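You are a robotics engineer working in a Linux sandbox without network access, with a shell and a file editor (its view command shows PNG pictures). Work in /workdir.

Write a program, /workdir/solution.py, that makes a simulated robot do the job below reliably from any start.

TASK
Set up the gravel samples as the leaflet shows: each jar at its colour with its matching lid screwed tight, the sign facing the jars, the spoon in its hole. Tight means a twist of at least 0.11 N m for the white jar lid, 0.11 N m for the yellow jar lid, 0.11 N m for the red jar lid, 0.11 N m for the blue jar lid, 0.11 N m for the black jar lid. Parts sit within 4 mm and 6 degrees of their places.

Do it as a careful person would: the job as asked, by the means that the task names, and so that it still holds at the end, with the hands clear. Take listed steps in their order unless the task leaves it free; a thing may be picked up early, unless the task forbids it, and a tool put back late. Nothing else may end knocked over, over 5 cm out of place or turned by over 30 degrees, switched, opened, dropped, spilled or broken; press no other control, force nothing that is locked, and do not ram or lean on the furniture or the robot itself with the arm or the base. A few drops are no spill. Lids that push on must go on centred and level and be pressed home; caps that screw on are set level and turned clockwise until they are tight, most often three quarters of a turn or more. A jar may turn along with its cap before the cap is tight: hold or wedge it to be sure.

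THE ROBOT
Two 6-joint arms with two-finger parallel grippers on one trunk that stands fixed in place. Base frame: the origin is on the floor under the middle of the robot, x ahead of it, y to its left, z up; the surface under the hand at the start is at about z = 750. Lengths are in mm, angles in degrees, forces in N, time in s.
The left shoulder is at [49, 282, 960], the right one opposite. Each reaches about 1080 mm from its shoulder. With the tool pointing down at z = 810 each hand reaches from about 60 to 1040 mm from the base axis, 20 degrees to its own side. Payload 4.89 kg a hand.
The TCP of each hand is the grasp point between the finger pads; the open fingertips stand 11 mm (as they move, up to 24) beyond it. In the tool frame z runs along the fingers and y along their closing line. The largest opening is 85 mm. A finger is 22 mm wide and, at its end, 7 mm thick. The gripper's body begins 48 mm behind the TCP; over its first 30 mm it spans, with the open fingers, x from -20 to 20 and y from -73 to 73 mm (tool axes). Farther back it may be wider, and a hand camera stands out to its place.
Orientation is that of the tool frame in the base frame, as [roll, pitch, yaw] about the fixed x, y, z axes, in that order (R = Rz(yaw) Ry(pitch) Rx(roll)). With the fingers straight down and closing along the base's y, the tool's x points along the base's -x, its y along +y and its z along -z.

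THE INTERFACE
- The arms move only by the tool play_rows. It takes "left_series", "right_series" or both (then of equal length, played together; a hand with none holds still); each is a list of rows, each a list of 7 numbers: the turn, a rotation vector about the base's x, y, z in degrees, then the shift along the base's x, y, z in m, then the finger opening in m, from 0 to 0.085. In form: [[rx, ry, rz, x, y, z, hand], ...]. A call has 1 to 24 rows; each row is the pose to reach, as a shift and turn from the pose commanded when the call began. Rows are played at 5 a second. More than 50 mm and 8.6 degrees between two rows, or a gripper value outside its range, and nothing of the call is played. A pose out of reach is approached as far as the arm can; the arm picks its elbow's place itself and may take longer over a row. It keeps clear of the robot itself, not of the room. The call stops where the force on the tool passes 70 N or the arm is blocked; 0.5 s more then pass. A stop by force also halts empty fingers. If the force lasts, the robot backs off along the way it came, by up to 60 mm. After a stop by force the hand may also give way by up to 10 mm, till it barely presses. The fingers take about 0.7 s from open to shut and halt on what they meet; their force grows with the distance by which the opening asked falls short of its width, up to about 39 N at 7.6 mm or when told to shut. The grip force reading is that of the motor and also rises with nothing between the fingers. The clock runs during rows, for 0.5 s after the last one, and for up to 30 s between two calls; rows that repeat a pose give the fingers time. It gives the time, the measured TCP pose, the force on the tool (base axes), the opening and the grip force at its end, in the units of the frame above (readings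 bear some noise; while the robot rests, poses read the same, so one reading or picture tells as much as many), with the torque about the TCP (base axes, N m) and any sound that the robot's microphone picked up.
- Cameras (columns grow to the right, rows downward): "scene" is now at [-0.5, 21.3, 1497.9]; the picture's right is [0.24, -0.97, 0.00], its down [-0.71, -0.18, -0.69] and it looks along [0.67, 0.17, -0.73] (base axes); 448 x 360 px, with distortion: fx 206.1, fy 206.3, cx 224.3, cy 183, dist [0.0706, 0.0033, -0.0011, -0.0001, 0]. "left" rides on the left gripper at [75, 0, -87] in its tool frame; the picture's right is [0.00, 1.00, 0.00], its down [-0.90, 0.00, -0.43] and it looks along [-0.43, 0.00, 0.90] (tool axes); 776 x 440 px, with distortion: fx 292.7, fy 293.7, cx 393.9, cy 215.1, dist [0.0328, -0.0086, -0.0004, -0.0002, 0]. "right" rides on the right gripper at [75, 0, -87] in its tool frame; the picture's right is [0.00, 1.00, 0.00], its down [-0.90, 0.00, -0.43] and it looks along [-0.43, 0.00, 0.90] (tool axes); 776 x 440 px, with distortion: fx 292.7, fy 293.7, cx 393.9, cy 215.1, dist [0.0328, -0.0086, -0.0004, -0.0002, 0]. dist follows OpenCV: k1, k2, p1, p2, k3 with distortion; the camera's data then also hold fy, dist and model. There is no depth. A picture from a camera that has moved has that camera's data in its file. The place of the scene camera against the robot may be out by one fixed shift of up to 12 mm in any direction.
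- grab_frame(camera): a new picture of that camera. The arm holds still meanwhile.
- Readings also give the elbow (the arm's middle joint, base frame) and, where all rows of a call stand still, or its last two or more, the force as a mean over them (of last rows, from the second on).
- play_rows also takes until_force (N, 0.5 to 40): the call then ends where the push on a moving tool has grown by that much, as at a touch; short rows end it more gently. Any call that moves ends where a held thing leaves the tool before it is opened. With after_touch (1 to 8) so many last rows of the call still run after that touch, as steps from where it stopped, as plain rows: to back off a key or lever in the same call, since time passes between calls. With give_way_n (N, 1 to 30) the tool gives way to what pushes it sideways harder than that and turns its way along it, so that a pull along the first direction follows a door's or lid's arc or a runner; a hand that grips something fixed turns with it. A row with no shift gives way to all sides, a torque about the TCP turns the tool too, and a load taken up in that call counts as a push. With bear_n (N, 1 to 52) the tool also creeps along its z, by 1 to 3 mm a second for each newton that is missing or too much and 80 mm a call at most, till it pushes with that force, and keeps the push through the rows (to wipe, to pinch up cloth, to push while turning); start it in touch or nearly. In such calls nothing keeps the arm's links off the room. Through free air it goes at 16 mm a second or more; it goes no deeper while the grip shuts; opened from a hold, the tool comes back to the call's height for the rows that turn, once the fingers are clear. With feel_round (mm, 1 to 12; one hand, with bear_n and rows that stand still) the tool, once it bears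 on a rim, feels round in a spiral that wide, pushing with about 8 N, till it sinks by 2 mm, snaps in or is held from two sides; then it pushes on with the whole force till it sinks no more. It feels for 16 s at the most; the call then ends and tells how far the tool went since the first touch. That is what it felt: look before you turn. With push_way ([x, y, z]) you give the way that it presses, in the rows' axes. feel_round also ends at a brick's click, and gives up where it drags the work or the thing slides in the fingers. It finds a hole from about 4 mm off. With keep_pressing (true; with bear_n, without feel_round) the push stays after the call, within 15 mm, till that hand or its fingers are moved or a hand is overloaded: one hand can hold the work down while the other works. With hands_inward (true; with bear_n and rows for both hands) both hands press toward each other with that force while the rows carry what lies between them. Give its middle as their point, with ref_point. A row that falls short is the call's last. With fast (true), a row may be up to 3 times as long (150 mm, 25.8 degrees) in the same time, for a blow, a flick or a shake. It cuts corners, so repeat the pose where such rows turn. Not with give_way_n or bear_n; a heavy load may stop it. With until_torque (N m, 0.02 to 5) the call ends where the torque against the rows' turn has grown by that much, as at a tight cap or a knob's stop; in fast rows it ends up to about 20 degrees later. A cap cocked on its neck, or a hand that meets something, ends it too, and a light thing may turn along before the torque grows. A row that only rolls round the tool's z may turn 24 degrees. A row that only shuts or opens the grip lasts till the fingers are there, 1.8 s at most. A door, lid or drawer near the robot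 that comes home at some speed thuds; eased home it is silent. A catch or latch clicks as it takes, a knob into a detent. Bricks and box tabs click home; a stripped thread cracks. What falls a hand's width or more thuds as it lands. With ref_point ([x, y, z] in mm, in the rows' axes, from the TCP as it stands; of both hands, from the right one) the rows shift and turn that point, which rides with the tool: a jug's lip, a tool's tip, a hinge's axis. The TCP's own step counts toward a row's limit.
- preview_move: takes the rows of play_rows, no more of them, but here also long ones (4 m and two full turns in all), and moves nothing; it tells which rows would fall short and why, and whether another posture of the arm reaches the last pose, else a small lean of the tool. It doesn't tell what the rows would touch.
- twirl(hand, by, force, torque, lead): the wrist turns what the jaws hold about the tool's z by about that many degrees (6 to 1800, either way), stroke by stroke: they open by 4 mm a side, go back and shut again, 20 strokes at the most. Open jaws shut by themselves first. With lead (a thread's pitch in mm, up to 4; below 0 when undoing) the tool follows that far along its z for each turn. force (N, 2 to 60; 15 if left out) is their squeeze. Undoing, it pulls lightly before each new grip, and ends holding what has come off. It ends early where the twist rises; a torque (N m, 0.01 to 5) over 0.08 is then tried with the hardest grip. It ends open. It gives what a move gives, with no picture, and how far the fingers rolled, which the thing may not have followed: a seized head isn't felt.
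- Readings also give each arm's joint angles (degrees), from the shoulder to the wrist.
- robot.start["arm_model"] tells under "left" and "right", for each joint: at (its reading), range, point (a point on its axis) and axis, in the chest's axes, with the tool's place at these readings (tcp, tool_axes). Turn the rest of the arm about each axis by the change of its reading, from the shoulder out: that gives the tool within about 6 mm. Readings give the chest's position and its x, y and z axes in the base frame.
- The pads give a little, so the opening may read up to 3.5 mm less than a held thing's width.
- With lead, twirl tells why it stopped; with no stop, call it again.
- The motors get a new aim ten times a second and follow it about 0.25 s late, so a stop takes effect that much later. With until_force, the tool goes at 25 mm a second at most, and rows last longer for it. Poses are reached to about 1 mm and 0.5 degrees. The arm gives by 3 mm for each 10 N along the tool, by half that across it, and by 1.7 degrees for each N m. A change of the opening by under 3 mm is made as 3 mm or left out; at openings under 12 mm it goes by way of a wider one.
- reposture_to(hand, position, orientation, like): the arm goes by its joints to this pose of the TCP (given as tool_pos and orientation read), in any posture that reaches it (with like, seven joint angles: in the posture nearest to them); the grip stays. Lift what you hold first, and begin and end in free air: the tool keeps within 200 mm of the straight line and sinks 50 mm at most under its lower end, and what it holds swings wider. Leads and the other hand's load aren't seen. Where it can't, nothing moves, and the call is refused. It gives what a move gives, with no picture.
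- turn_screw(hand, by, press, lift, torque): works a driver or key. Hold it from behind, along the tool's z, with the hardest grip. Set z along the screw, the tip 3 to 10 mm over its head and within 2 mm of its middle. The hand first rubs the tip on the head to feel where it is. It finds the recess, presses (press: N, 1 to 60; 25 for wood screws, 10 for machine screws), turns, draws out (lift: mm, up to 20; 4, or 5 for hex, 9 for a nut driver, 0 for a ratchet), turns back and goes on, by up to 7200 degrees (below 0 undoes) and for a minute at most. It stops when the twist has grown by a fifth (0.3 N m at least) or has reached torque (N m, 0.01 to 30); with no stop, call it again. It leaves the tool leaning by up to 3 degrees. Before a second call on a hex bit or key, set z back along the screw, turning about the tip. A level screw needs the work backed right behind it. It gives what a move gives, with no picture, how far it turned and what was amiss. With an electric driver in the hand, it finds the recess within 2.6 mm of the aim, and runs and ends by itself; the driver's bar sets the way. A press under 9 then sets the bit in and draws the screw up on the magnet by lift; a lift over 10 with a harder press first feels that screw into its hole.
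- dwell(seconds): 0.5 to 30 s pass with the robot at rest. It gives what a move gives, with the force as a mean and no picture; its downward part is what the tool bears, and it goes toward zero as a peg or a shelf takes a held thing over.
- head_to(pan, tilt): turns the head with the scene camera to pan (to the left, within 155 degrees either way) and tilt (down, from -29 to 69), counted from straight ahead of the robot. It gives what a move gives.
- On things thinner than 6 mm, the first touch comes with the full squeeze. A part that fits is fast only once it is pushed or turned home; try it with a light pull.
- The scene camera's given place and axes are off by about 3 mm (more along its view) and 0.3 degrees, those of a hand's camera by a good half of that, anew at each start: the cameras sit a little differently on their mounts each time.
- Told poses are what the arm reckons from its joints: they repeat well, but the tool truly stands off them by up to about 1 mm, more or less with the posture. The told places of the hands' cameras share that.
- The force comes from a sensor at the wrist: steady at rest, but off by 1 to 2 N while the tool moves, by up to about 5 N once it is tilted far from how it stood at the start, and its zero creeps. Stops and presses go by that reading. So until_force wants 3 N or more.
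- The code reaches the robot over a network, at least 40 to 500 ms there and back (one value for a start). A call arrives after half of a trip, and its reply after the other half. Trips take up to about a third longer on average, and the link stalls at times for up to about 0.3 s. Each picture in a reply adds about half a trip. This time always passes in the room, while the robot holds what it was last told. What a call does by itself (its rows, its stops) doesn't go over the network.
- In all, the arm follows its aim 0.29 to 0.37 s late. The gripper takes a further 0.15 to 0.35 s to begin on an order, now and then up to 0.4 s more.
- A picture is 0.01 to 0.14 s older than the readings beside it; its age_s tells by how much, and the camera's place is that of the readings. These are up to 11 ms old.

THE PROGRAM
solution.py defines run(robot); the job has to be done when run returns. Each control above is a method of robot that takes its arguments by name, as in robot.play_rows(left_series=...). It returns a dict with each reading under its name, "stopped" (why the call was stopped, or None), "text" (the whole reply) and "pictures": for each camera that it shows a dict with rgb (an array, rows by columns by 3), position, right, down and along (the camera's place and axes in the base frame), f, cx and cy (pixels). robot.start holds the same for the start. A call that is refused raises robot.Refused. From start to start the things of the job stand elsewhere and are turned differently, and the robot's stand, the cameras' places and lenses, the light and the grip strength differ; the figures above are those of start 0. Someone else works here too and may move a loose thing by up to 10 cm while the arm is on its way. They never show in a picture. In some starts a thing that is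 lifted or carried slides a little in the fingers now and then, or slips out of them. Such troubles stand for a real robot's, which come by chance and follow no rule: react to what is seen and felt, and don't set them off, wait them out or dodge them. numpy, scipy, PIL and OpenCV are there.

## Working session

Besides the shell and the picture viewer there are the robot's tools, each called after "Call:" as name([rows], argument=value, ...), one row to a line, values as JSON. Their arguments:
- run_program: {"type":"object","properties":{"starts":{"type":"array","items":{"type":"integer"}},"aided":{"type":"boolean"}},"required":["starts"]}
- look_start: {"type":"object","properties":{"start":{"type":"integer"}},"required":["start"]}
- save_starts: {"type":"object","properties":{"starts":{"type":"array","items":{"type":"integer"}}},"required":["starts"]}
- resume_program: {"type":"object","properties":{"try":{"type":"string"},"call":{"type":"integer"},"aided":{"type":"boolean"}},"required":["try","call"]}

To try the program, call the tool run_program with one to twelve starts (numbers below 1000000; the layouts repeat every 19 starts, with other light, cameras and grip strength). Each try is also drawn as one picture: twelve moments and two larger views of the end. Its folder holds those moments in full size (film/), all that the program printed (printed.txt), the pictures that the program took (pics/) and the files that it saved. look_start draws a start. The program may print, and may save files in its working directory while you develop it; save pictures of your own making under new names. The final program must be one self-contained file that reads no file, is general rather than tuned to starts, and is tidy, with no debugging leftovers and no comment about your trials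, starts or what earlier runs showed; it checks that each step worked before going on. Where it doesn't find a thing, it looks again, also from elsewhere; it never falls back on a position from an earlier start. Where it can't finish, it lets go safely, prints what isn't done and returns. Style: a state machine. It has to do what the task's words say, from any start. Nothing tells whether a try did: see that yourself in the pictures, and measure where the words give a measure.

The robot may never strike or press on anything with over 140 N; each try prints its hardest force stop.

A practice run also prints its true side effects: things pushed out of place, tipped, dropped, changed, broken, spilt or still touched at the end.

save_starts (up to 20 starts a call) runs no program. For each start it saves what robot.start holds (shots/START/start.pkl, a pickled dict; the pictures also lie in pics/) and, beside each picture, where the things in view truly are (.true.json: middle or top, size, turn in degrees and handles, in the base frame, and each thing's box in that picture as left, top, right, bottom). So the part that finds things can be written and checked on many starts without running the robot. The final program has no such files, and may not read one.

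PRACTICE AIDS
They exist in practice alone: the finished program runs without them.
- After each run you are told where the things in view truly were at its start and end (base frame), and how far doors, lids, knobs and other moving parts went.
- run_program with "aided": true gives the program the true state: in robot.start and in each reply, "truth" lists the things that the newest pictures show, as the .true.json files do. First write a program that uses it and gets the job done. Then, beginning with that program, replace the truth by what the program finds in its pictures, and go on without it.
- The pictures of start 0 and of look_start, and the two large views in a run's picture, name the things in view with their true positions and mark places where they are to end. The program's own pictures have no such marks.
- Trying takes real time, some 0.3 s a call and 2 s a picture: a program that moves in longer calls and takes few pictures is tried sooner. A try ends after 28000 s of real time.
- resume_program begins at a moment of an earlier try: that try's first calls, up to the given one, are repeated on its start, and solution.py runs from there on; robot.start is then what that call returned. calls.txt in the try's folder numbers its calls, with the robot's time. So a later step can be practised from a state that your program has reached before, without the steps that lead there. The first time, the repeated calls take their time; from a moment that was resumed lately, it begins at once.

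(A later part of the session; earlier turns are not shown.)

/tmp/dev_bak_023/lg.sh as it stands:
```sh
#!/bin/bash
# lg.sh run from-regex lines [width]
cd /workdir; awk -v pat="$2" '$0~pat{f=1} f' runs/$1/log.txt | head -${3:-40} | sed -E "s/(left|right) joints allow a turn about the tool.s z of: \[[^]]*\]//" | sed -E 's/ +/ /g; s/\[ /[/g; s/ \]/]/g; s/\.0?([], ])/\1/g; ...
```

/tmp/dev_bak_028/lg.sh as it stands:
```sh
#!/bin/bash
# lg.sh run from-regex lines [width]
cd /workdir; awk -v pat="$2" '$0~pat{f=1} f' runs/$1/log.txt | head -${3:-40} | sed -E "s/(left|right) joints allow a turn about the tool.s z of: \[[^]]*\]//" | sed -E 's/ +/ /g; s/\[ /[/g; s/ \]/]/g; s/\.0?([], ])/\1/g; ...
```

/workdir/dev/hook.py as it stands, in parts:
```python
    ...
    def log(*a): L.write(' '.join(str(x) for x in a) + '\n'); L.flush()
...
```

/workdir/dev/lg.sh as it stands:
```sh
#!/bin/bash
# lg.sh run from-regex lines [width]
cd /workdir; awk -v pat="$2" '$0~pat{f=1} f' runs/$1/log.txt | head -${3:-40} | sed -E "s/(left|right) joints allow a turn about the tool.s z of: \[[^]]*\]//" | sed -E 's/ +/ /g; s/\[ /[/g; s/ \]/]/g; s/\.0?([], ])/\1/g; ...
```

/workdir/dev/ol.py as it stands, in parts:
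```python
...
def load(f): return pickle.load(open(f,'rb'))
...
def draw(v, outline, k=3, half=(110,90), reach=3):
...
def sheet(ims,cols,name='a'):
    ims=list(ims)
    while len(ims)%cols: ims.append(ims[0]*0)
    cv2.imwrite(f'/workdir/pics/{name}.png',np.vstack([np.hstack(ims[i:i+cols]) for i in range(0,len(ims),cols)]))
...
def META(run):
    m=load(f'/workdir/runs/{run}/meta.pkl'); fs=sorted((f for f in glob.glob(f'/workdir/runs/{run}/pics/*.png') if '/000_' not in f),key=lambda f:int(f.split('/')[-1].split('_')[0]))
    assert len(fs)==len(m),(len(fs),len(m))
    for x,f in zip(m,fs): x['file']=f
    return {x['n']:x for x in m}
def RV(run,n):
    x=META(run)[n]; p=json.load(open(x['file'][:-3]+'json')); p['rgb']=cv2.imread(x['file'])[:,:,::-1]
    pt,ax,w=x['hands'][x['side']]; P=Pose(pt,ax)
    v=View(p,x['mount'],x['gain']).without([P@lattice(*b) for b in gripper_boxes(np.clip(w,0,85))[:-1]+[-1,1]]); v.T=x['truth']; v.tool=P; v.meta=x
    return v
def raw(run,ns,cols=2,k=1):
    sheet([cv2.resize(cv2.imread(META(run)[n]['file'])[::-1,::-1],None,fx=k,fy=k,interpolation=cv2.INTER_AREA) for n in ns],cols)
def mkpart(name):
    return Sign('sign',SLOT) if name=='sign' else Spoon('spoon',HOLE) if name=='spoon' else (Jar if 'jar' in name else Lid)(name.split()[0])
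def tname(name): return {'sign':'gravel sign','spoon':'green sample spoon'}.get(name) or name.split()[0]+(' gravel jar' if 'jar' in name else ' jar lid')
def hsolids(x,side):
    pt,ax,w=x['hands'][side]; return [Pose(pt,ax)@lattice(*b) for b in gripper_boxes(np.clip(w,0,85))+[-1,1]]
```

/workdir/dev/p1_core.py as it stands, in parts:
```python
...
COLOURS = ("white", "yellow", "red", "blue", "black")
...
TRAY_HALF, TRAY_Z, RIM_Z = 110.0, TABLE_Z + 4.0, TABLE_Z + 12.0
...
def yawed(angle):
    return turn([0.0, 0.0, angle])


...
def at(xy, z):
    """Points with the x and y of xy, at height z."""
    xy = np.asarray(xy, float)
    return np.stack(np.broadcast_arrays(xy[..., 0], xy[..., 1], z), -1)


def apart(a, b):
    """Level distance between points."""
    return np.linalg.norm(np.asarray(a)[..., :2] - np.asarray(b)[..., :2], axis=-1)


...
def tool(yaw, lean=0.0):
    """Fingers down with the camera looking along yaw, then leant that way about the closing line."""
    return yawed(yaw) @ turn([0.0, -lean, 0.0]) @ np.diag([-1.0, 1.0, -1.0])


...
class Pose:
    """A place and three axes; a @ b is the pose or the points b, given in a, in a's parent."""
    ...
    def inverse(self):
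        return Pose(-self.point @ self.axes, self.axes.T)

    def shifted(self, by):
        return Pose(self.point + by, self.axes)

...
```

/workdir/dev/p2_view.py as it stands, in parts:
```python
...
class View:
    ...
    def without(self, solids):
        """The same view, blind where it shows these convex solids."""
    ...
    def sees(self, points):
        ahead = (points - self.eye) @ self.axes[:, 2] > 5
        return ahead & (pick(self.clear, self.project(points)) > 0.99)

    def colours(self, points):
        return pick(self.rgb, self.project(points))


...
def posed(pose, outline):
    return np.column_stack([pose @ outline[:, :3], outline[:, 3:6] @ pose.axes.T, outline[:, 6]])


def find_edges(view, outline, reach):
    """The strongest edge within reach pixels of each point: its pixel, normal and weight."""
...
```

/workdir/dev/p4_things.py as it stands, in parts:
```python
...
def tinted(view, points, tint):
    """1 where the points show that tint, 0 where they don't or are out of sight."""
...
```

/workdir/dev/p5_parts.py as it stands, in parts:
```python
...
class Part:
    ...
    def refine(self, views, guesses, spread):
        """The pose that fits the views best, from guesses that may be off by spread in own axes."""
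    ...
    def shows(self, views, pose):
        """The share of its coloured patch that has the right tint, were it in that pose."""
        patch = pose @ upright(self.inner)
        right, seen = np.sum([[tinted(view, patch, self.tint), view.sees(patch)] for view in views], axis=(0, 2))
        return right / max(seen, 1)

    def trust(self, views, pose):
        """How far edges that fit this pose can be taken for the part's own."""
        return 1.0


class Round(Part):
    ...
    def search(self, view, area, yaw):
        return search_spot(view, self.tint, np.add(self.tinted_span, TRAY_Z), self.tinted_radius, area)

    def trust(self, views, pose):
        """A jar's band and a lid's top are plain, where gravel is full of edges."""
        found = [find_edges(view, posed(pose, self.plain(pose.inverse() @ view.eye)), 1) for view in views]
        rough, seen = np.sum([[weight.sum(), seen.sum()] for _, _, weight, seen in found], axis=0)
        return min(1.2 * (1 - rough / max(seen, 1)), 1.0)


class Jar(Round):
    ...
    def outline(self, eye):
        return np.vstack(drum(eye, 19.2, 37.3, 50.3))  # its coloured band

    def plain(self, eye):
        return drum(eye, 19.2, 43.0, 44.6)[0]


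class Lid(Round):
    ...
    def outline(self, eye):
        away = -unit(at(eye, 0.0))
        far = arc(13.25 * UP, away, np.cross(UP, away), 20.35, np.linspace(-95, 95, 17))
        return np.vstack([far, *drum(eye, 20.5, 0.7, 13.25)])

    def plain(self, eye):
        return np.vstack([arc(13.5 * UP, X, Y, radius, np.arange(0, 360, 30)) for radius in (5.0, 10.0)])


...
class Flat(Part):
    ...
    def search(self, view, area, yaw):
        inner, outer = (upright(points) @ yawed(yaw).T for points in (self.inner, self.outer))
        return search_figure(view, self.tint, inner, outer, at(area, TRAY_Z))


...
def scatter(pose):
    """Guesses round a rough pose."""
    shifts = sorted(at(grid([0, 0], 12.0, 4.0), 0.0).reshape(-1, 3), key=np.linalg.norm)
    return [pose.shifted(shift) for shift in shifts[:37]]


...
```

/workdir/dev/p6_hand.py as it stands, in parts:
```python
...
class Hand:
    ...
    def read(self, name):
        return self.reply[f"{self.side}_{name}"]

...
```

View /workdir/runs/028_start44/film.png

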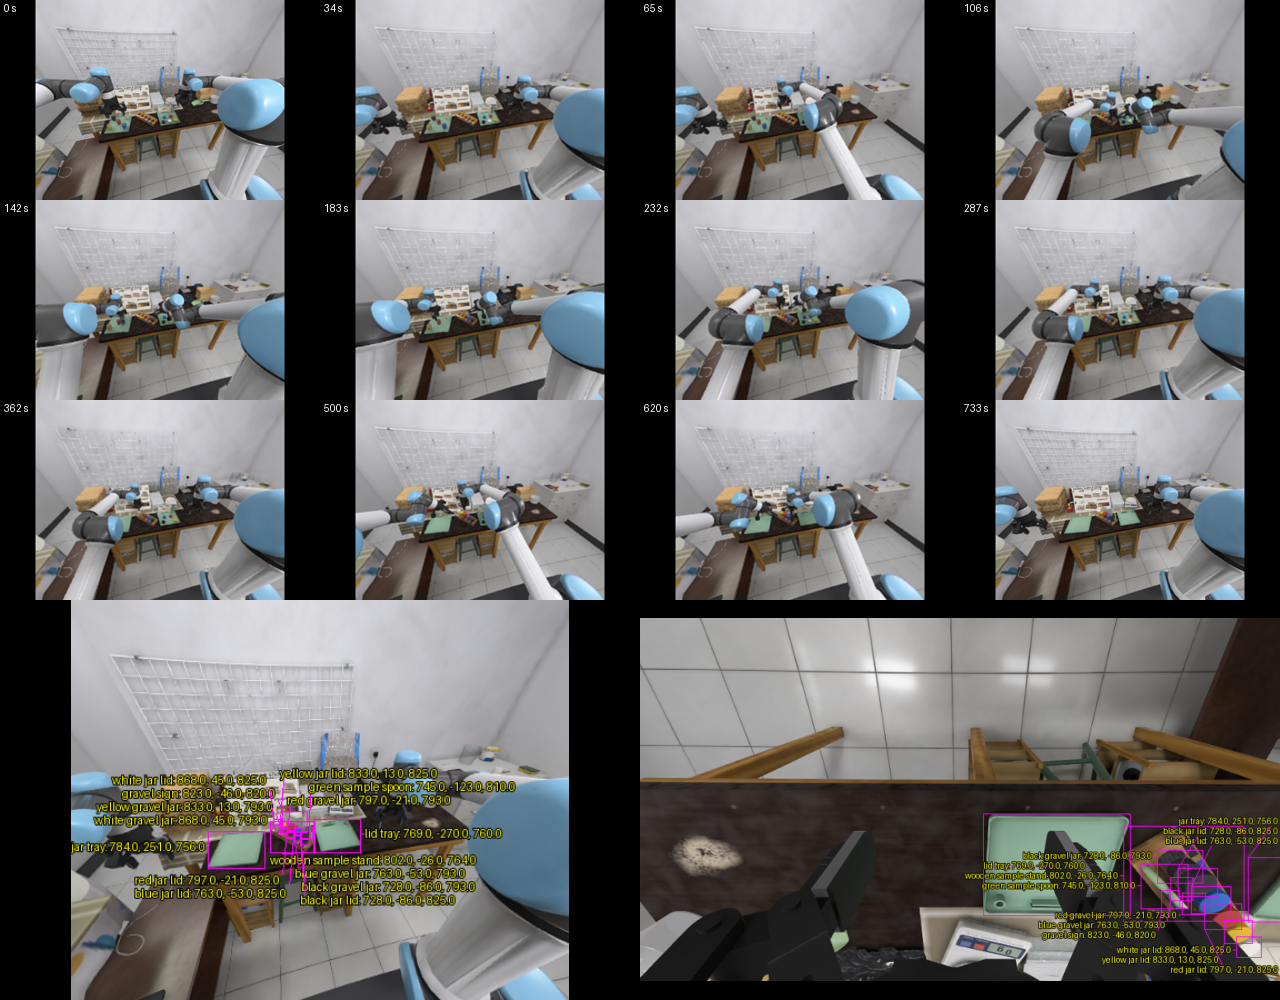

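```bash
cd /workdir && dev/lg.sh 028_start40 "== locate blue jar" 24 150 | sed '/== grasp/q'; grep -h -A6 "== grasp .* \(jar\|lid\)" runs/02[028]_start*/log.txt | grep "FIT .* 1 met" | awk '{print $3, $6, $2}' | sort -k1,1 -k2,2n | awk '{c[$1]++; if (c[$1]<=22) printf "%s %s %s; ", $1,$2,$3} END {print c["jar"], c["lid"]}'
python3 - <<'EOF'
exec(open('dev/ol.py').read())
m=META('028_start40'); ns=[n for n,x in m.items() if x['part']=='blue jar' and n<=77]; print([(n,m[n]['state']) for n in ns])
raw('028_start40',ns[-4:],2,0.8)
EOF
```

```text
== locate blue jar call 66 t171.6
 67 t175.5 l 14r [-0.1 0 -3.9 46.6 317 -39.4 62] > [712.3 171 858] [179.7 0.1 86.2] F [0.1 0.2 -0.5] M [-0.02, 0.03, 0] w 61.5 0 
 68 look left
== hunt blue jar call 68 t175.5
 69 t180.6 l 17r [-12.1 -11.8 98.1 -18.2 46.2 143.1 85] > [694.5 217.7 1001.5] [-179.9 15.1 -175.3] F [0.2 0 -0.7] M [0, 0.01, 0] w 85.2 0.1 
 70 look left
 71 t184.3 l 10r [8.2 13.8 -69.3 76.6 23.4 13.2 85] > [771.6 240.6 1014.6] [-179.9 -0.2 115.2] F [0.2 0.6 -0.1] M [-0.07, 0.02, 0.01] w 85.2 0.1 
 72 look left
 FIT blue jar 37 met 0.52 [750 172.9 789] d [4 -9.6 0] [-0 0 0] err [-11 -5.1 0] tilt 0
 FIT red jar 37 met 0.52 [789.4 229.7 789] d [-6.4 6.6 -0] [-0 0 0] err [8.4 6.7 -0] tilt 0
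 FIT yellow jar 37 met 0.21 [713.1 293.9 789] d [3.1 -9 -0] [-0 -0 -0] err [-9.9 -1.1 -0] tilt 0
 FIT white jar 37 met 0.60 [837.2 151.8 789] d [-2.6 -5.3 -0] [-0 -0 0] err [-1.8 0.8 -0] tilt 0
== locate blue jar call 72 t184.3
 73 t195.9 l 8r [-0.2 -0.1 -29.3 -11.8 -64.3 -156.6 62] > [759.5 176.4 857.9] [180 -0.2 86.1] F [0.1 0.5 0.2] M [-0.08, 0.02, 0.02] w 62.4 0.1 
 74 look left
 FIT blue jar 37 met 0.59 [746.2 167.9 789] d [7.4 -13.1 0] [0 -0 -0] err [-14.8 -10.1 0] tilt 0
== grasp blue jar call 74 t195.9
jar 0.21 white; jar 0.34 blue; jar 0.71 white; jar 0.72 blue; jar 0.75 blue; jar 0.76 blue; jar 0.76 blue; jar 0.76 white; jar 0.77 white; jar 0.79 black; jar 0.79 blue; jar 0.79 blue; jar 0.80 blue; jar 0.80 white; jar 0.81 black; jar 0.81 blue; jar 0.81 blue; jar 0.81 blue; jar 0.81 white; jar 0.82 black; jar 0.82 black; jar 0.82 blue; lid 0.73 black; lid 0.73 black; lid 0.75 black; lid 0.76 black; lid 0.76 black; lid 0.76 black; lid 0.76 blue; lid 0.76 blue; lid 0.78 black; lid 0.78 white; lid 0.80 black; lid 0.80 black; lid 0.80 black; lid 0.80 black; lid 0.80 black; lid 0.80 black; lid 0.80 black; lid 0.80 blue; lid 0.80 blue; lid 0.80 red; lid 0.80 white; lid 0.82 black; 149 141
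[(68, 'locate'), (70, 'hunt'), (72, 'hunt'), (74, 'locate'), (77, 'grasp')]
```

View /workdir/pics/a.png

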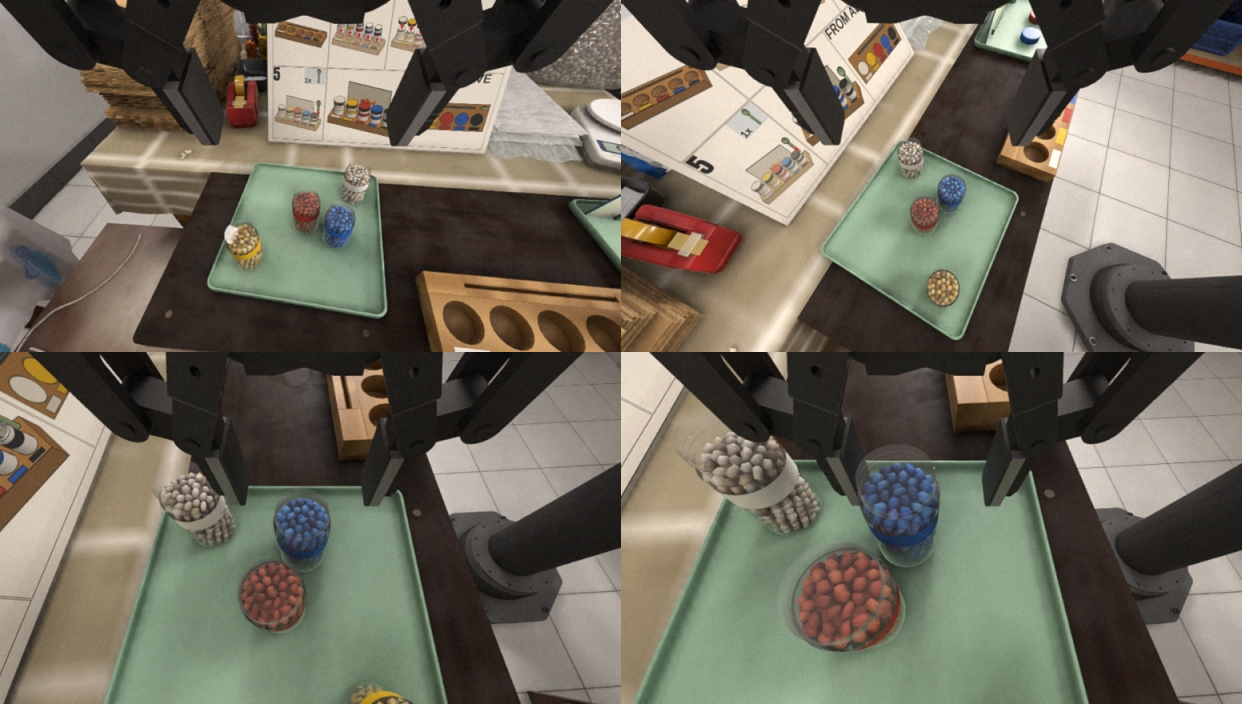

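```bash
cd /workdir && cat > dev/t27.py <<'EOF'
exec(open('dev/ol.py').read())
import re,sys
rows=[]
for r in sorted(glob.glob('runs/02[028]_start*')):
    r=r[5:]; L=open(f'runs/{r}/log.txt').read().split('\n')
    for i,l in enumerate(L):
        if l.startswith('== locate') and (' jar' in l or ' lid' in l):
            for k in L[i+1:i+6]:
                if k.startswith('=='): break
                m=re.search(r'FIT (\w+) (\w+) 37 met ([\d.]+) .* d \[(.*?)\] .* err \[(.*?)\]',k)
                if m: rows.append((r,m[1],m[2],float(m[3]),np.hypot(*np.array(m[4].split(),float)[:2]),np.hypot(*np.array(m[5].split(),float)[:2])))
for kind in ('jar','lid'):
    for c in COLOURS:
        a=np.array([x[3:] for x in rows if x[1]==c and x[2]==kind]); print(kind,c,len(a),'met',np.sort(a[:,0])[:5],'rough',np.sort(a[:,1])[-4:],'med %.1f'%np.median(a[:,1]),'err',np.sort(a[:,2])[-3:])
v=RV('028_start40',74); p=mkpart('blue jar'); t=Pose(at(v.T['blue gravel jar']['centre'],TRAY_Z),yawed(-94))
ims=[]
for g in (t,Pose([746.2,167.9,TRAY_Z],t.axes)):
    po,met=p.refine([v],[g],p.standing_spread); print(po.point,met,p.trust([v],po),p.shows([v],po)); ims.append(draw(v,posed(po,p.outline(po.inverse()@v.eye)),4,(70,70)))
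sheet(ims,2)
EOF
python3 dev/t27.py
```

```text
jar white 37 met [0.68 0.71 0.71 0.71 0.71] rough [10.16 10.38 10.66 11.68] med 2.3 err [2.13 2.2  2.73]
jar yellow 36 met [0.85 0.86 0.87 0.88 0.88] rough [1.89 2.02 2.1  2.63] med 1.0 err [2.21 2.24 2.47]
jar red 38 met [0.71 0.73 0.73 0.73 0.73] rough [4.11 4.27 4.3  4.59] med 3.1 err [2.06 2.15 2.24]
jar blue 37 met [0.57 0.59 0.6  0.61 0.64] rough [ 3.61  3.67  3.69 15.05] med 2.4 err [ 2.58  2.61 17.92]
jar black 36 met [0.58 0.61 0.62 0.64 0.64] rough [5.58 5.82 6.13 6.36] med 4.5 err [2.11 2.2  2.31]
lid white 36 met [0.82 0.82 0.82 0.84 0.84] rough [1.36 1.57 1.61 1.63] med 0.8 err [1.9  1.91 2.55]
lid yellow 36 met [0.9  0.9  0.92 0.92 0.92] rough [1.3  1.3  1.72 1.75] med 0.9 err [1.98 2.06 2.4 ]
lid red 36 met [0.92 0.92 0.94 0.94 0.96] rough [1.3  1.3  1.35 1.36] med 0.8 err [2.04 2.28 2.72]
lid blue 36 met [0.86 0.88 0.9  0.9  0.92] rough [1.17 1.36 1.36 1.42] med 0.8 err [2.13 2.14 2.33]
lid black 36 met [0.82 0.84 0.84 0.86 0.86] rough [2.69 2.83 2.97 3.04] med 1.6 err [1.92 2.02 2.19]
[760.35 178.97 754.  ] 0.5753248214721679 0.7244831085205078 1.0
[746.29 167.67 754.  ] 0.5345417503857505 0.865448548243596 0.6666667
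```

View /workdir/pics/a.png

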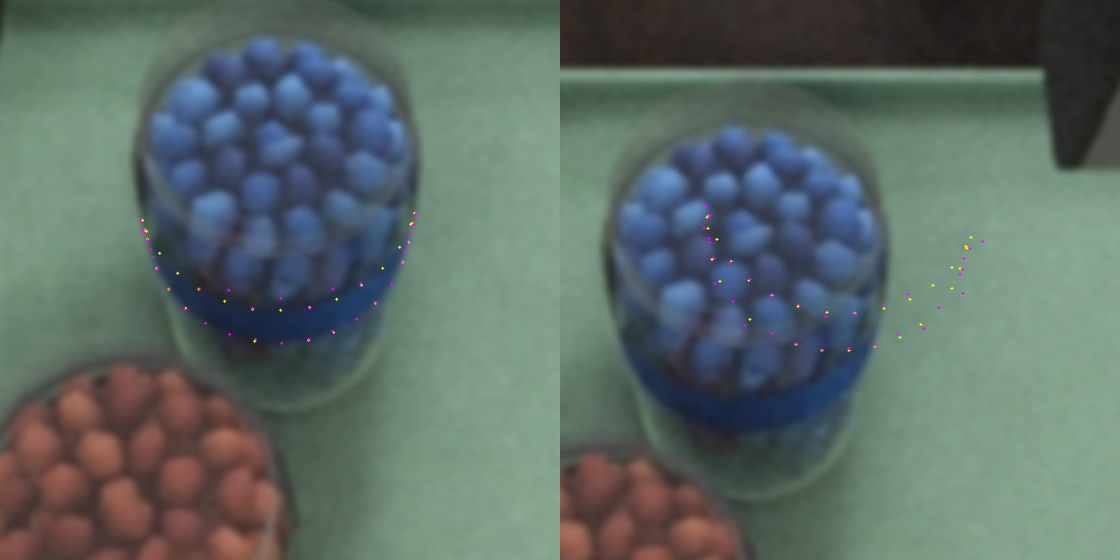

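```bash
cd /workdir && cat > dev/t28.py <<'EOF'
exec(open('dev/ol.py').read())
import collections
R=collections.defaultdict(list)
for r in sorted(glob.glob('runs/02[028]_start*')):
    r=r[5:]
    for n,x in META(r).items():
        if x['part'] and x['part'].split()[-1] in ('jar','lid') and x['state'] in ('locate','grasp','check','align'):
            p=mkpart(x['part']); v=RV(r,n); t=v.T[tname(x['part'])]
            if t['tilt']>2: continue
            if x['side']!=p.side: v=v.without(hsolids(x,p.side))
            g=Pose(np.array(t['centre'])-[0,0,p.solid[:,2].max()/2]); po,met=p.refine([v],[g],(2,2,.5,0,0,0))
            pts=po@p.plain(po.inverse()@v.eye)[:,:3]
            R[x['part'].split()[1],x['state'],p.colour].append(tinted(v,pts,p.tint).sum()/max(v.sees(pts).sum(),1) if v.sees(pts).sum()>3 else 1)
for k in sorted(R): a=np.sort(R[k]); print(*k,len(a),a[:4],'med %.2f'%np.median(a))
EOF
time python3 dev/t28.py
```

```text
jar align black 72 [0.33 0.4  0.44 0.44] med 1.00
jar align blue 72 [0.9 1.  1.  1. ] med 1.00
jar align red 72 [0.86 0.9  0.9  0.9 ] med 1.00
jar align white 72 [0.85 0.9  0.9  0.9 ] med 1.00
jar align yellow 72 [0.   0.   0.14 0.19] med 0.97
jar check black 36 [0.54 0.54 0.54 0.54] med 0.62
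jar check blue 37 [0.35 0.35 0.35 0.46] med 0.69
jar check red 39 [0.15 0.15 0.19 0.23] med 0.54
jar check white 41 [0.46 0.5  0.5  0.54] med 0.69
jar check yellow 41 [0. 0. 0. 0.] med 0.00
jar grasp black 36 [0.62 0.62 0.62 0.65] med 0.69
jar grasp blue 37 [0.85 0.85 0.85 0.85] med 0.85
jar grasp red 36 [0.77 0.81 0.85 0.85] med 0.85
jar grasp white 37 [0.   0.73 0.77 0.77] med 0.88
jar grasp yellow 36 [0.73 0.77 0.77 0.85] med 0.94
jar locate black 37 [0.5  0.5  0.5  0.54] med 0.62
jar locate blue 39 [0.85 0.85 0.85 0.85] med 0.85
jar locate red 39 [0.85 0.85 0.85 0.85] med 0.85
jar locate white 40 [0.   0.46 0.77 0.85] med 0.88
jar locate yellow 37 [0.81 0.85 0.85 0.85] med 0.88
lid align black 72 [1. 1. 1. 1.] med 1.00
lid align blue 72 [1. 1. 1. 1.] med 1.00
lid align red 72 [1. 1. 1. 1.] med 1.00
lid align white 72 [1. 1. 1. 1.] med 1.00
lid align yellow 72 [0.17 0.21 0.29 0.33] med 1.00
lid check black 36 [1. 1. 1. 1.] med 1.00
lid check blue 36 [1. 1. 1. 1.] med 1.00
lid check red 36 [1. 1. 1. 1.] med 1.00
lid check white 36 [1. 1. 1. 1.] med 1.00
lid check yellow 36 [1. 1. 1. 1.] med 1.00
lid grasp black 36 [1. 1. 1. 1.] med 1.00
lid grasp blue 36 [1. 1. 1. 1.] med 1.00
lid grasp red 36 [1. 1. 1. 1.] med 1.00
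lid grasp white 36 [1. 1. 1. 1.] med 1.00
lid grasp yellow 36 [0.67 0.71 0.96 0.96] med 1.00
lid locate black 38 [1. 1. 1. 1.] med 1.00
lid locate blue 38 [0.42 1.   1.   1.  ] med 1.00
lid locate red 36 [1. 1. 1. 1.] med 1.00
lid locate white 36 [1. 1. 1. 1.] med 1.00
lid locate yellow 37 [1. 1. 1. 1.] med 1.00
real	1m51.351s
user	1m45.380s
sys	0m1.578s
```

```bash
cd /workdir && cat > dev/t29.py <<'EOF'
exec(open('dev/ol.py').read())
import collections,sys
def variants(p,v,po):
    o=posed(po,p.plain(po.inverse()@v.eye)); _,_,w,seen=find_edges(v,o,1); tr=tinted(v,o[:,:3],'tray')*seen
    mid=np.tile(np.abs(np.arange(13)-6)<=4,2)
    f=lambda bad,m,k=1.2: min(k*(1-(bad*m).sum()/max((seen*m).sum(),1)),1)
    c=np.log(v.colours(o[:,:3])+10); c=c-c.mean(1,keepdims=True); odd=(np.linalg.norm(c-np.median(c[mid],0),axis=1)>0.13)*seen
    sh=p.shows([v],po)
    return np.array([f(w,1),f(np.maximum(w,tr),1),f(np.maximum(w,tr),mid,1.1),f(np.maximum(np.maximum(w,tr),odd),mid,1.1),f(np.maximum(w,tr),mid,1.1)*min(.6+sh,1)])
out=[]
for r in sorted(glob.glob('runs/02[028]_start*'))[int(sys.argv[1])::2]:
    r=r[5:]
    for n,x in META(r).items():
        if x['part'] and x['part'].endswith('jar') and x['state'] in ('locate','hunt') and 'yellow' not in x['part']:
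            p=mkpart(x['part']); p.trust=lambda *a:1.; v=RV(r,n); t=v.T[tname(x['part'])]
            g=Pose(at(t['centre'],TRAY_Z))
            if x['state']=='locate' and apart(v.tool.point,g.point)>20: continue
            F=[p.refine([v],[s],p.standing_spread) for s in scatter(g.shifted([1,1,0]))]
            S=np.array([m*variants(p,v,po) for po,m in F]); d=np.array([apart(po.point,g.point) for po,m in F])
            out.append((r,n,x['state'],p.colour,S[d<4].max(0,initial=0),S[d>=4].max(0,initial=0)))
pickle.dump(out,open(f'/tmp/t29_{sys.argv[1]}.pkl','wb'))
EOF
export OMP_NUM_THREADS=1 OPENBLAS_NUM_THREADS=1; (timeout 560 python3 dev/t29.py 0 & timeout 560 python3 dev/t29.py 1; wait); python3 - <<'EOF'
import pickle,numpy as np
np.set_printoptions(precision=2,suppress=True,linewidth=200)
o=sum((pickle.load(open(f'/tmp/t29_{k}.pkl','rb')) for k in (0,1)),[])
for st in ('locate','hunt'):
  for c in 'white red blue black'.split():
    a=np.array([x[4:] for x in o if x[2]==st and x[3]==c])
    if len(a): print(st,c,len(a),'true min',a[:,0].min(0),'false max',a[:,1].max(0),'margin min',(a[:,0]-a[:,1]).min(0),'mean',(a[:,0]-a[:,1]).mean(0))
EOF
```

```text
locate white 37 true min [0.68 0.68 0.68 0.68 0.68] false max [0.56 0.52 0.59 0.59 0.59] margin min [0.15 0.26 0.21 0.21 0.21] mean [0.34 0.43 0.41 0.41 0.41]
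locate red 38 true min [0.71 0.71 0.85 0.81 0.85] false max [0.63 0.54 0.51 0.51 0.51] margin min [0.1  0.24 0.37 0.37 0.37] mean [0.3  0.42 0.51 0.51 0.51]
locate blue 37 true min [0.57 0.57 0.71 0.49 0.71] false max [0.67 0.67 0.63 0.63 0.63] margin min [0.05 0.09 0.26 0.17 0.28] mean [0.24 0.36 0.47 0.5  0.47]
locate black 36 true min [0.58 0.58 0.74 0.74 0.74] false max [0.56 0.52 0.53 0.53 0.53] margin min [0.06 0.13 0.21 0.21 0.21] mean [0.21 0.3  0.39 0.39 0.39]
hunt white 14 true min [0.46 0.46 0.57 0.57 0.57] false max [0.61 0.51 0.65 0.65 0.65] margin min [-0.08 -0.05 -0.06 -0.06 -0.06] mean [0.23 0.32 0.31 0.31 0.31]
hunt red 6 true min [0.47 0.47 0.62 0.58 0.62] false max [0.57 0.57 0.65 0.65 0.65] margin min [-0.1  -0.03  0.07 -0.02  0.07] mean [0.08 0.13 0.24 0.21 0.24]
hunt blue 6 true min [0.45 0.45 0.59 0.4  0.59] false max [0.51 0.48 0.53 0.49 0.53] margin min [-0.03 -0.03  0.06 -0.08  0.06] mean [0.1  0.19 0.28 0.24 0.28]
hunt black 2 true min [0.32 0.17 0.23 0.23 0.23] false max [0.54 0.43 0.58 0.58 0.58] margin min [-0.11 -0.22 -0.29 -0.29 -0.29] mean [0.04 0.04 0.01 0.01 0.01]
```

```bash
cd /workdir && export OMP_NUM_THREADS=1 OPENBLAS_NUM_THREADS=1; head -30 dev/t21.py | cut -c1-200; echo; head -30 dev/t26.py | cut -c1-200; grep -n -A8 "A jar's band" dev/p5_parts.py
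```

```text
exec(open('dev/ol.py').read())
# slide search from the nominal hold and from holds that are too high
import sys
for run in sys.argv[1:]:
    M=META(run); ns=[n for n in M if M[n]['state']=='align']
    for a,b in zip(ns[::2],ns[1::2]):
        x=M[a]; own=RV(run,a); oth=RV(run,b).without(hsolids(x,x['side'])); p=mkpart(x['part'])
        if 'spoon' not in x['part']: continue
        p.in_hand=1
        t=oth.T[tname(x['part'])]; out=[]
        for d in (0,10,21):
            ih=own.tool.inverse()@(own.tool@Pose(*x['in_hand'])).shifted(d*UP); t0=time.time()
            po,met=p.refine([own,oth],[own.tool@ih],p.held_spread); m0=met
            if met<p.sure:
                s,sm=p.refine([own,oth],slips(own.tool,ih),p.held_spread)
                if sm>met+0.15: po,met=s,sm
            e=(po@(p.solid[:,2].max()/2*UP))[2]-t['centre'][2]
            out.append('%4.0f%s %.2f/%.2f %.0fs|'%(e,'!' if abs(e)>2.5 else ' ',m0,met,time.time()-t0))
        print(run[4:],x['part'][:5],*out)

exec(open('dev/ol.py').read())
import collections
R=collections.defaultdict(list)
for run in [r.split('/')[1] for r in sorted(glob.glob('runs/019*')+glob.glob('runs/020*'))]:
    M=META(run)
    for n,x in M.items():
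        if x['state']!='check': continue
        oth='left' if x['side']=='right' else 'right'; v=RV(run,n).without(hsolids(x,oth))
        j=Job.__new__(Job); j.parts=[mkpart(k) for k in x['placed']]; j.stand=x['stand']
        for q in j.parts: q.placed=True
        j.stand=j.find_stand(v)
        order=[c+' jar' for c in COLOURS[::-1]]+[c+' lid' for c in COLOURS]+['sign','spoon']; i=order.index(x['part'])
        for name,tag in zip(order[i:i+2],('there','absent')):
            p=mkpart(name); j.part=p; home=j.seated(p)
            if tag=='absent' and name in x['placed']: continue
            po,met=p.refine([j.screened(v,home.point)],[home,home.shifted(5*UP)],p.seated_spread); R[name.split()[-1],tag].append(p.shows([j.screened(v,home.point)],po)); tag=="there" and (met<.4 or R
for k,v in R.items(): print(k,np.sort(v)[[0,1,2,3,len(v)//2,-4,-3,-2,-1]])
69:        """A jar's band and a lid's top are plain, where gravel is full of edges."""
70-        found = [find_edges(view, posed(pose, self.plain(pose.inverse() @ view.eye)), 1) for view in views]
71-        rough, seen = np.sum([[weight.sum(), seen.sum()] for _, _, weight, seen in found], axis=0)
72-        return min(1.2 * (1 - rough / max(seen, 1)), 1.0)
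73-
74-
75-class Jar(Round):
76-    side = "left"
77-    solid = rings(19.0, [0.0, 35.0, 70.0])
```

```bash
cd /workdir; wc -l dev/p*.py; cat dev/p5_parts.py
```

```text
  151 dev/p1_core.py
  134 dev/p2_view.py
   95 dev/p3_stand.py
   88 dev/p4_things.py
  202 dev/p5_parts.py
  188 dev/p6_hand.py
  601 dev/p7_job.py
 1459 total

# ---------------------------------------------------------------- the parts

class Part:
    """A thing that goes onto the stand. Its frame lies in its foot, with z up and its face to -y."""

    colour = None
    side = "right"    # the hand that fetches it
    rest = WELL_Z     # the height of its foot once it is put in
    entry = STAND_Z   # the height at which its foot meets the rim of its place
    probes = 5        # at how many spots to feel for its place before looking again

    def __init__(self, name, seat):
        self.name, self.seat = name, seat
        self.pose = None     # where it was last seen
        self.in_hand = None  # its pose in the tool frame, while it is held
        self.taken_at = None  # the tool's pose when it was gripped
        self.aim = None      # where its foot is to go
        self.placed = self.tight = self.done = False
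        self.tries = 0

    def nominal_hold(self, lean, along=0.0):
        """Its pose in the frame of a tool that grips it with that lean, that far off its middle."""
        return Pose([along, 0.0, self.grip_height], tool(180, lean)).inverse()

    def refine(self, views, guesses, spread):
        """The pose that fits the views best, from guesses that may be off by spread in own axes."""
        fits = []
        for guess in guesses:
            def shape(q, eye):
                pose = guess @ Pose(q[:3], turn(q[3:]))
                return posed(pose, self.outline(pose.inverse() @ eye))

            q, met = fit(views, shape, np.zeros(6), np.maximum(spread, 0.005))
            pose = guess @ Pose(q[:3], turn(q[3:]))
            fits.append((pose, met * self.trust(views, pose)))
            if fits[-1][1] > self.sure:
                break
        return max(fits, key=lambda found: found[1])

    def shows(self, views, pose):
        """The share of its coloured patch that has the right tint, were it in that pose."""
        patch = pose @ upright(self.inner)
        right, seen = np.sum([[tinted(view, patch, self.tint), view.sees(patch)] for view in views], axis=(0, 2))
        return right / max(seen, 1)

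    def trust(self, views, pose):
        """How far edges that fit this pose can be taken for the part's own."""
        return 1.0


class Round(Part):
    """A jar or a lid."""

    sure = 0.8
    loosening = (13.0,)
    standing_spread = (4, 4, 0, 0, 0, 0)
    held_spread = (2, 1, 5, 0, 0.15, 0)
    seated_spread = (0.3, 0.3, 4, 0, 0, 0)

    def __init__(self, colour):
        super().__init__(f"{colour} {type(self).__name__.lower()}", WELLS[colour])
        self.colour = self.tint = colour

    def search(self, view, area, yaw):
        return search_spot(view, self.tint, np.add(self.tinted_span, TRAY_Z), self.tinted_radius, area)

    def trust(self, views, pose):
        """A jar's band and a lid's top are plain, where gravel is full of edges."""
        found = [find_edges(view, posed(pose, self.plain(pose.inverse() @ view.eye)), 1) for view in views]
        rough, seen = np.sum([[weight.sum(), seen.sum()] for _, _, weight, seen in found], axis=0)
        return min(1.2 * (1 - rough / max(seen, 1)), 1.0)


class Jar(Round):
    side = "left"
    solid = rings(19.0, [0.0, 35.0, 70.0])
    tinted_span, tinted_radius = (3.0, 56.0), 17.0
    inner = [(x, z) for x in (-8, 0, 8) for z in (25, 35, 45, 55)]
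    grip_height, opening, squeeze, width = 59.0, 62.0, 25.0, 37.6
    approach, probes = 45.0, 1
    holds = [(lean, 0) for lean in range(0, 31, 6)]
    grip_yaws = (180, 200, 160, 220, 240, 260, 280, 300, 320, 340, 0, 20)
    put_yaws = (180, 195, 165, 210, 150)

    def outline(self, eye):
        return np.vstack(drum(eye, 19.2, 37.3, 50.3))  # its coloured band

    def plain(self, eye):
        return drum(eye, 19.2, 43.0, 44.6)[0]


class Lid(Round):
    solid = rings(20.5, [0.0, 13.5])
    tinted_span, tinted_radius = (0.0, 13.5), 20.5
    inner = [(x, 13.5) for x in (-12, -6, 0, 6, 12)]
    grip_height, opening, squeeze, width = 24.5, 58.0, 30.0, 40.6
    approach = 35.0
    holds = [(lean, 0) for lean in range(0, 26, 5)]
    grip_yaws = (300, 320, 280, 340, 260, 0, 240, 20, 220, 40, 200)
    put_yaws = (40, 20, 0, -20, -40)
    rest, entry = WELL_Z + 65.5, WELL_Z + 70.0

    def outline(self, eye):
        away = -unit(at(eye, 0.0))
        far = arc(13.25 * UP, away, np.cross(UP, away), 20.35, np.linspace(-95, 95, 17))
        return np.vstack([far, *drum(eye, 20.5, 0.7, 13.25)])

    def plain(self, eye):
        return np.vstack([arc(13.5 * UP, X, Y, radius, np.arange(0, 360, 30)) for radius in (5.0, 10.0)])


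def upright(xz, y=0.0):
    """Points of the plane at y, from their x and z."""
    return at(xz, y)[..., [0, 2, 1]]


def oval(centre, half_x, half_z, angles, shows):
    return arc(np.asarray(centre), half_x * X, half_z * UP, 1.0, np.asarray(angles), shows)


class Flat(Part):
    """The sign or the spoon: it stands in a holder and has a face."""

    sure = 0.65
    loosening = (3.5, 12.0)  # it comes to rest between the fingers before they leave it
    standing_spread = (4, 4, 0, 3, 0.5, 3)
    held_spread = (3, 0.5, 5, 0.5, 3, 0.3)
    seated_spread = (1, 0.3, 4, 3, 1, 0.3)
    approach = 48.0
    grip_yaws = put_yaws = (0,)

    def search(self, view, area, yaw):
        inner, outer = (upright(points) @ yawed(yaw).T for points in (self.inner, self.outer))
        return search_figure(view, self.tint, inner, outer, at(area, TRAY_Z))


class Sign(Flat):
    solid = lattice(np.linspace(-80, 80, 11), [-1.5, 1.5], [0.0, 60.0, 90.0, 125.0])
    grip_height, opening, squeeze, width = 114.0, 32.0, 0.0, 2.8
    holds = [(0, 0), (10, 0), (20, 0), (30, 0), (30, 20), (35, 40), (40, 60)]
    righting = (11.0, 6.0, 2.0, 5.5, 25.0)  # the play between the fingers, step by step
    tint = "fish"
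    inner = [(-28, 59), (-20, 56), (-10, 54), (-10, 62), (-10, 69), (-4, 74), (0, 56), (6, 62),
             (18, 62), (25, 69), (25, 54)]
    outer = [(-37, 62), (-26, 74), (-26, 49), (-10, 45), (10, 53), (10, 70), (32, 62), (-10, 82)]

    def outline(self, eye):
        face = eye[1] < -0.25 * np.linalg.norm(eye)
        rim = upright([(-80, 0), (80, 0), (80, 125), (-80, 125)], -1.5)
        tail = upright([(9.5, 61.5), (31.25, 76.5), (24, 61.5), (31.25, 46.5)], -1.5)
        parts = [oval((-10.5, -1.5, 61.5), 21.25, 11.0, np.r_[30, 45, 105:340:15], face)]
        for i in range(4):
            parts += [edge(rim[i - 1], rim[i], 12, face), edge(tail[i - 1], tail[i], 5, face)[1:-1]]
        for y in (-1.5, 1.5):  # seen edge-on, its near end shows as a strip
            parts.append(edge(*upright([(80, 0), (80, 125)], y), 12, abs(eye[1]) < 8 and eye[0] > 80))
        return np.vstack(parts)

    def overhang(self, view, pose):
        """How far along y its blue top edge reaches out from that pose, as seen from above."""
        offsets = np.arange(-13.0, 13.1, 0.25)
        lines = lattice(np.linspace(-50, 70, 25), offsets, [125.0]).reshape(len(offsets), -1, 3)
        return max(offsets[tinted(view, pose @ lines, "board").mean(1) > 0.6], key=abs, default=0.0)


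class Spoon(Flat):
    solid = np.vstack([rings(6.0, [0.0, 40.0], 6), lattice([-13.5, 13.5], [-4.5, 4.5], [75.0, 103.0])])
    grip_height, opening, squeeze, width = 97.0, 36.0, 0.0, 8.8
    holds = [(lean, 0) for lean in range(0, 41, 10)]
    tint = "spoon"
    inner = [(x, z) for x in (-3, 3) for z in (25, 40, 55)] + [(x, z) for x in (-8, 0, 8) for z in (80, 92)]
    outer = [(x, z) for x in (-11, 11) for z in (25, 40, 55)] + [(-19, 86), (19, 86), (0, 110)]

    def outline(self, eye):
        face = abs(eye[1]) > 0.5 * np.linalg.norm(eye - 86 * UP)
        return np.vstack([drum(eye, 6.0, 8.0, 54.0)[1], self.end(eye),
                          oval((0.0, -3.0, 85.7), 13.5, 17.3, np.arange(-50, 231, 14), face)])

    def end(self, eye):
        """The end of its handle, which only shows while it is held."""
        near = unit(at(eye, 0.0))
        return arc(0.5 * UP, near, np.cross(UP, near), 5.85, np.arange(-45, 46, 15), self.in_hand is not None)

    def trust(self, views, pose):
        """The flanks fit at any height, so the end has to be met too."""
        ends = [posed(pose, self.end(pose.inverse() @ view.eye)) for view in views]
        met, seen = np.sum([matches(view, end) for view, end in zip(views, ends)], axis=0)
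        return min(0.4 + met / seen, 1.0) if seen else 1.0


def scatter(pose):
    """Guesses round a rough pose."""
    shifts = sorted(at(grid([0, 0], 12.0, 4.0), 0.0).reshape(-1, 3), key=np.linalg.norm)
    return [pose.shifted(shift) for shift in shifts[:37]]


def slips(tool_pose, in_hand):
    """Guesses for a part that has slid or swung between the fingers."""
    ways = [(0, drop, 0) for drop in range(-16, 37, 4)] + [(4, 2, 0), (-4, 2, 0)]
    ways += [(0, drop, side * swing) for drop in (2, 10, 18) for swing in (4, 8, 13) for side in (-1, 1)]
    return [(tool_pose @ Pose([x, 0, 0], turn(swing * Y)) @ in_hand).shifted(-drop * UP)
            for x, drop, swing in sorted(ways, key=lambda way: np.abs(way) @ [2, 1, 6])]
```

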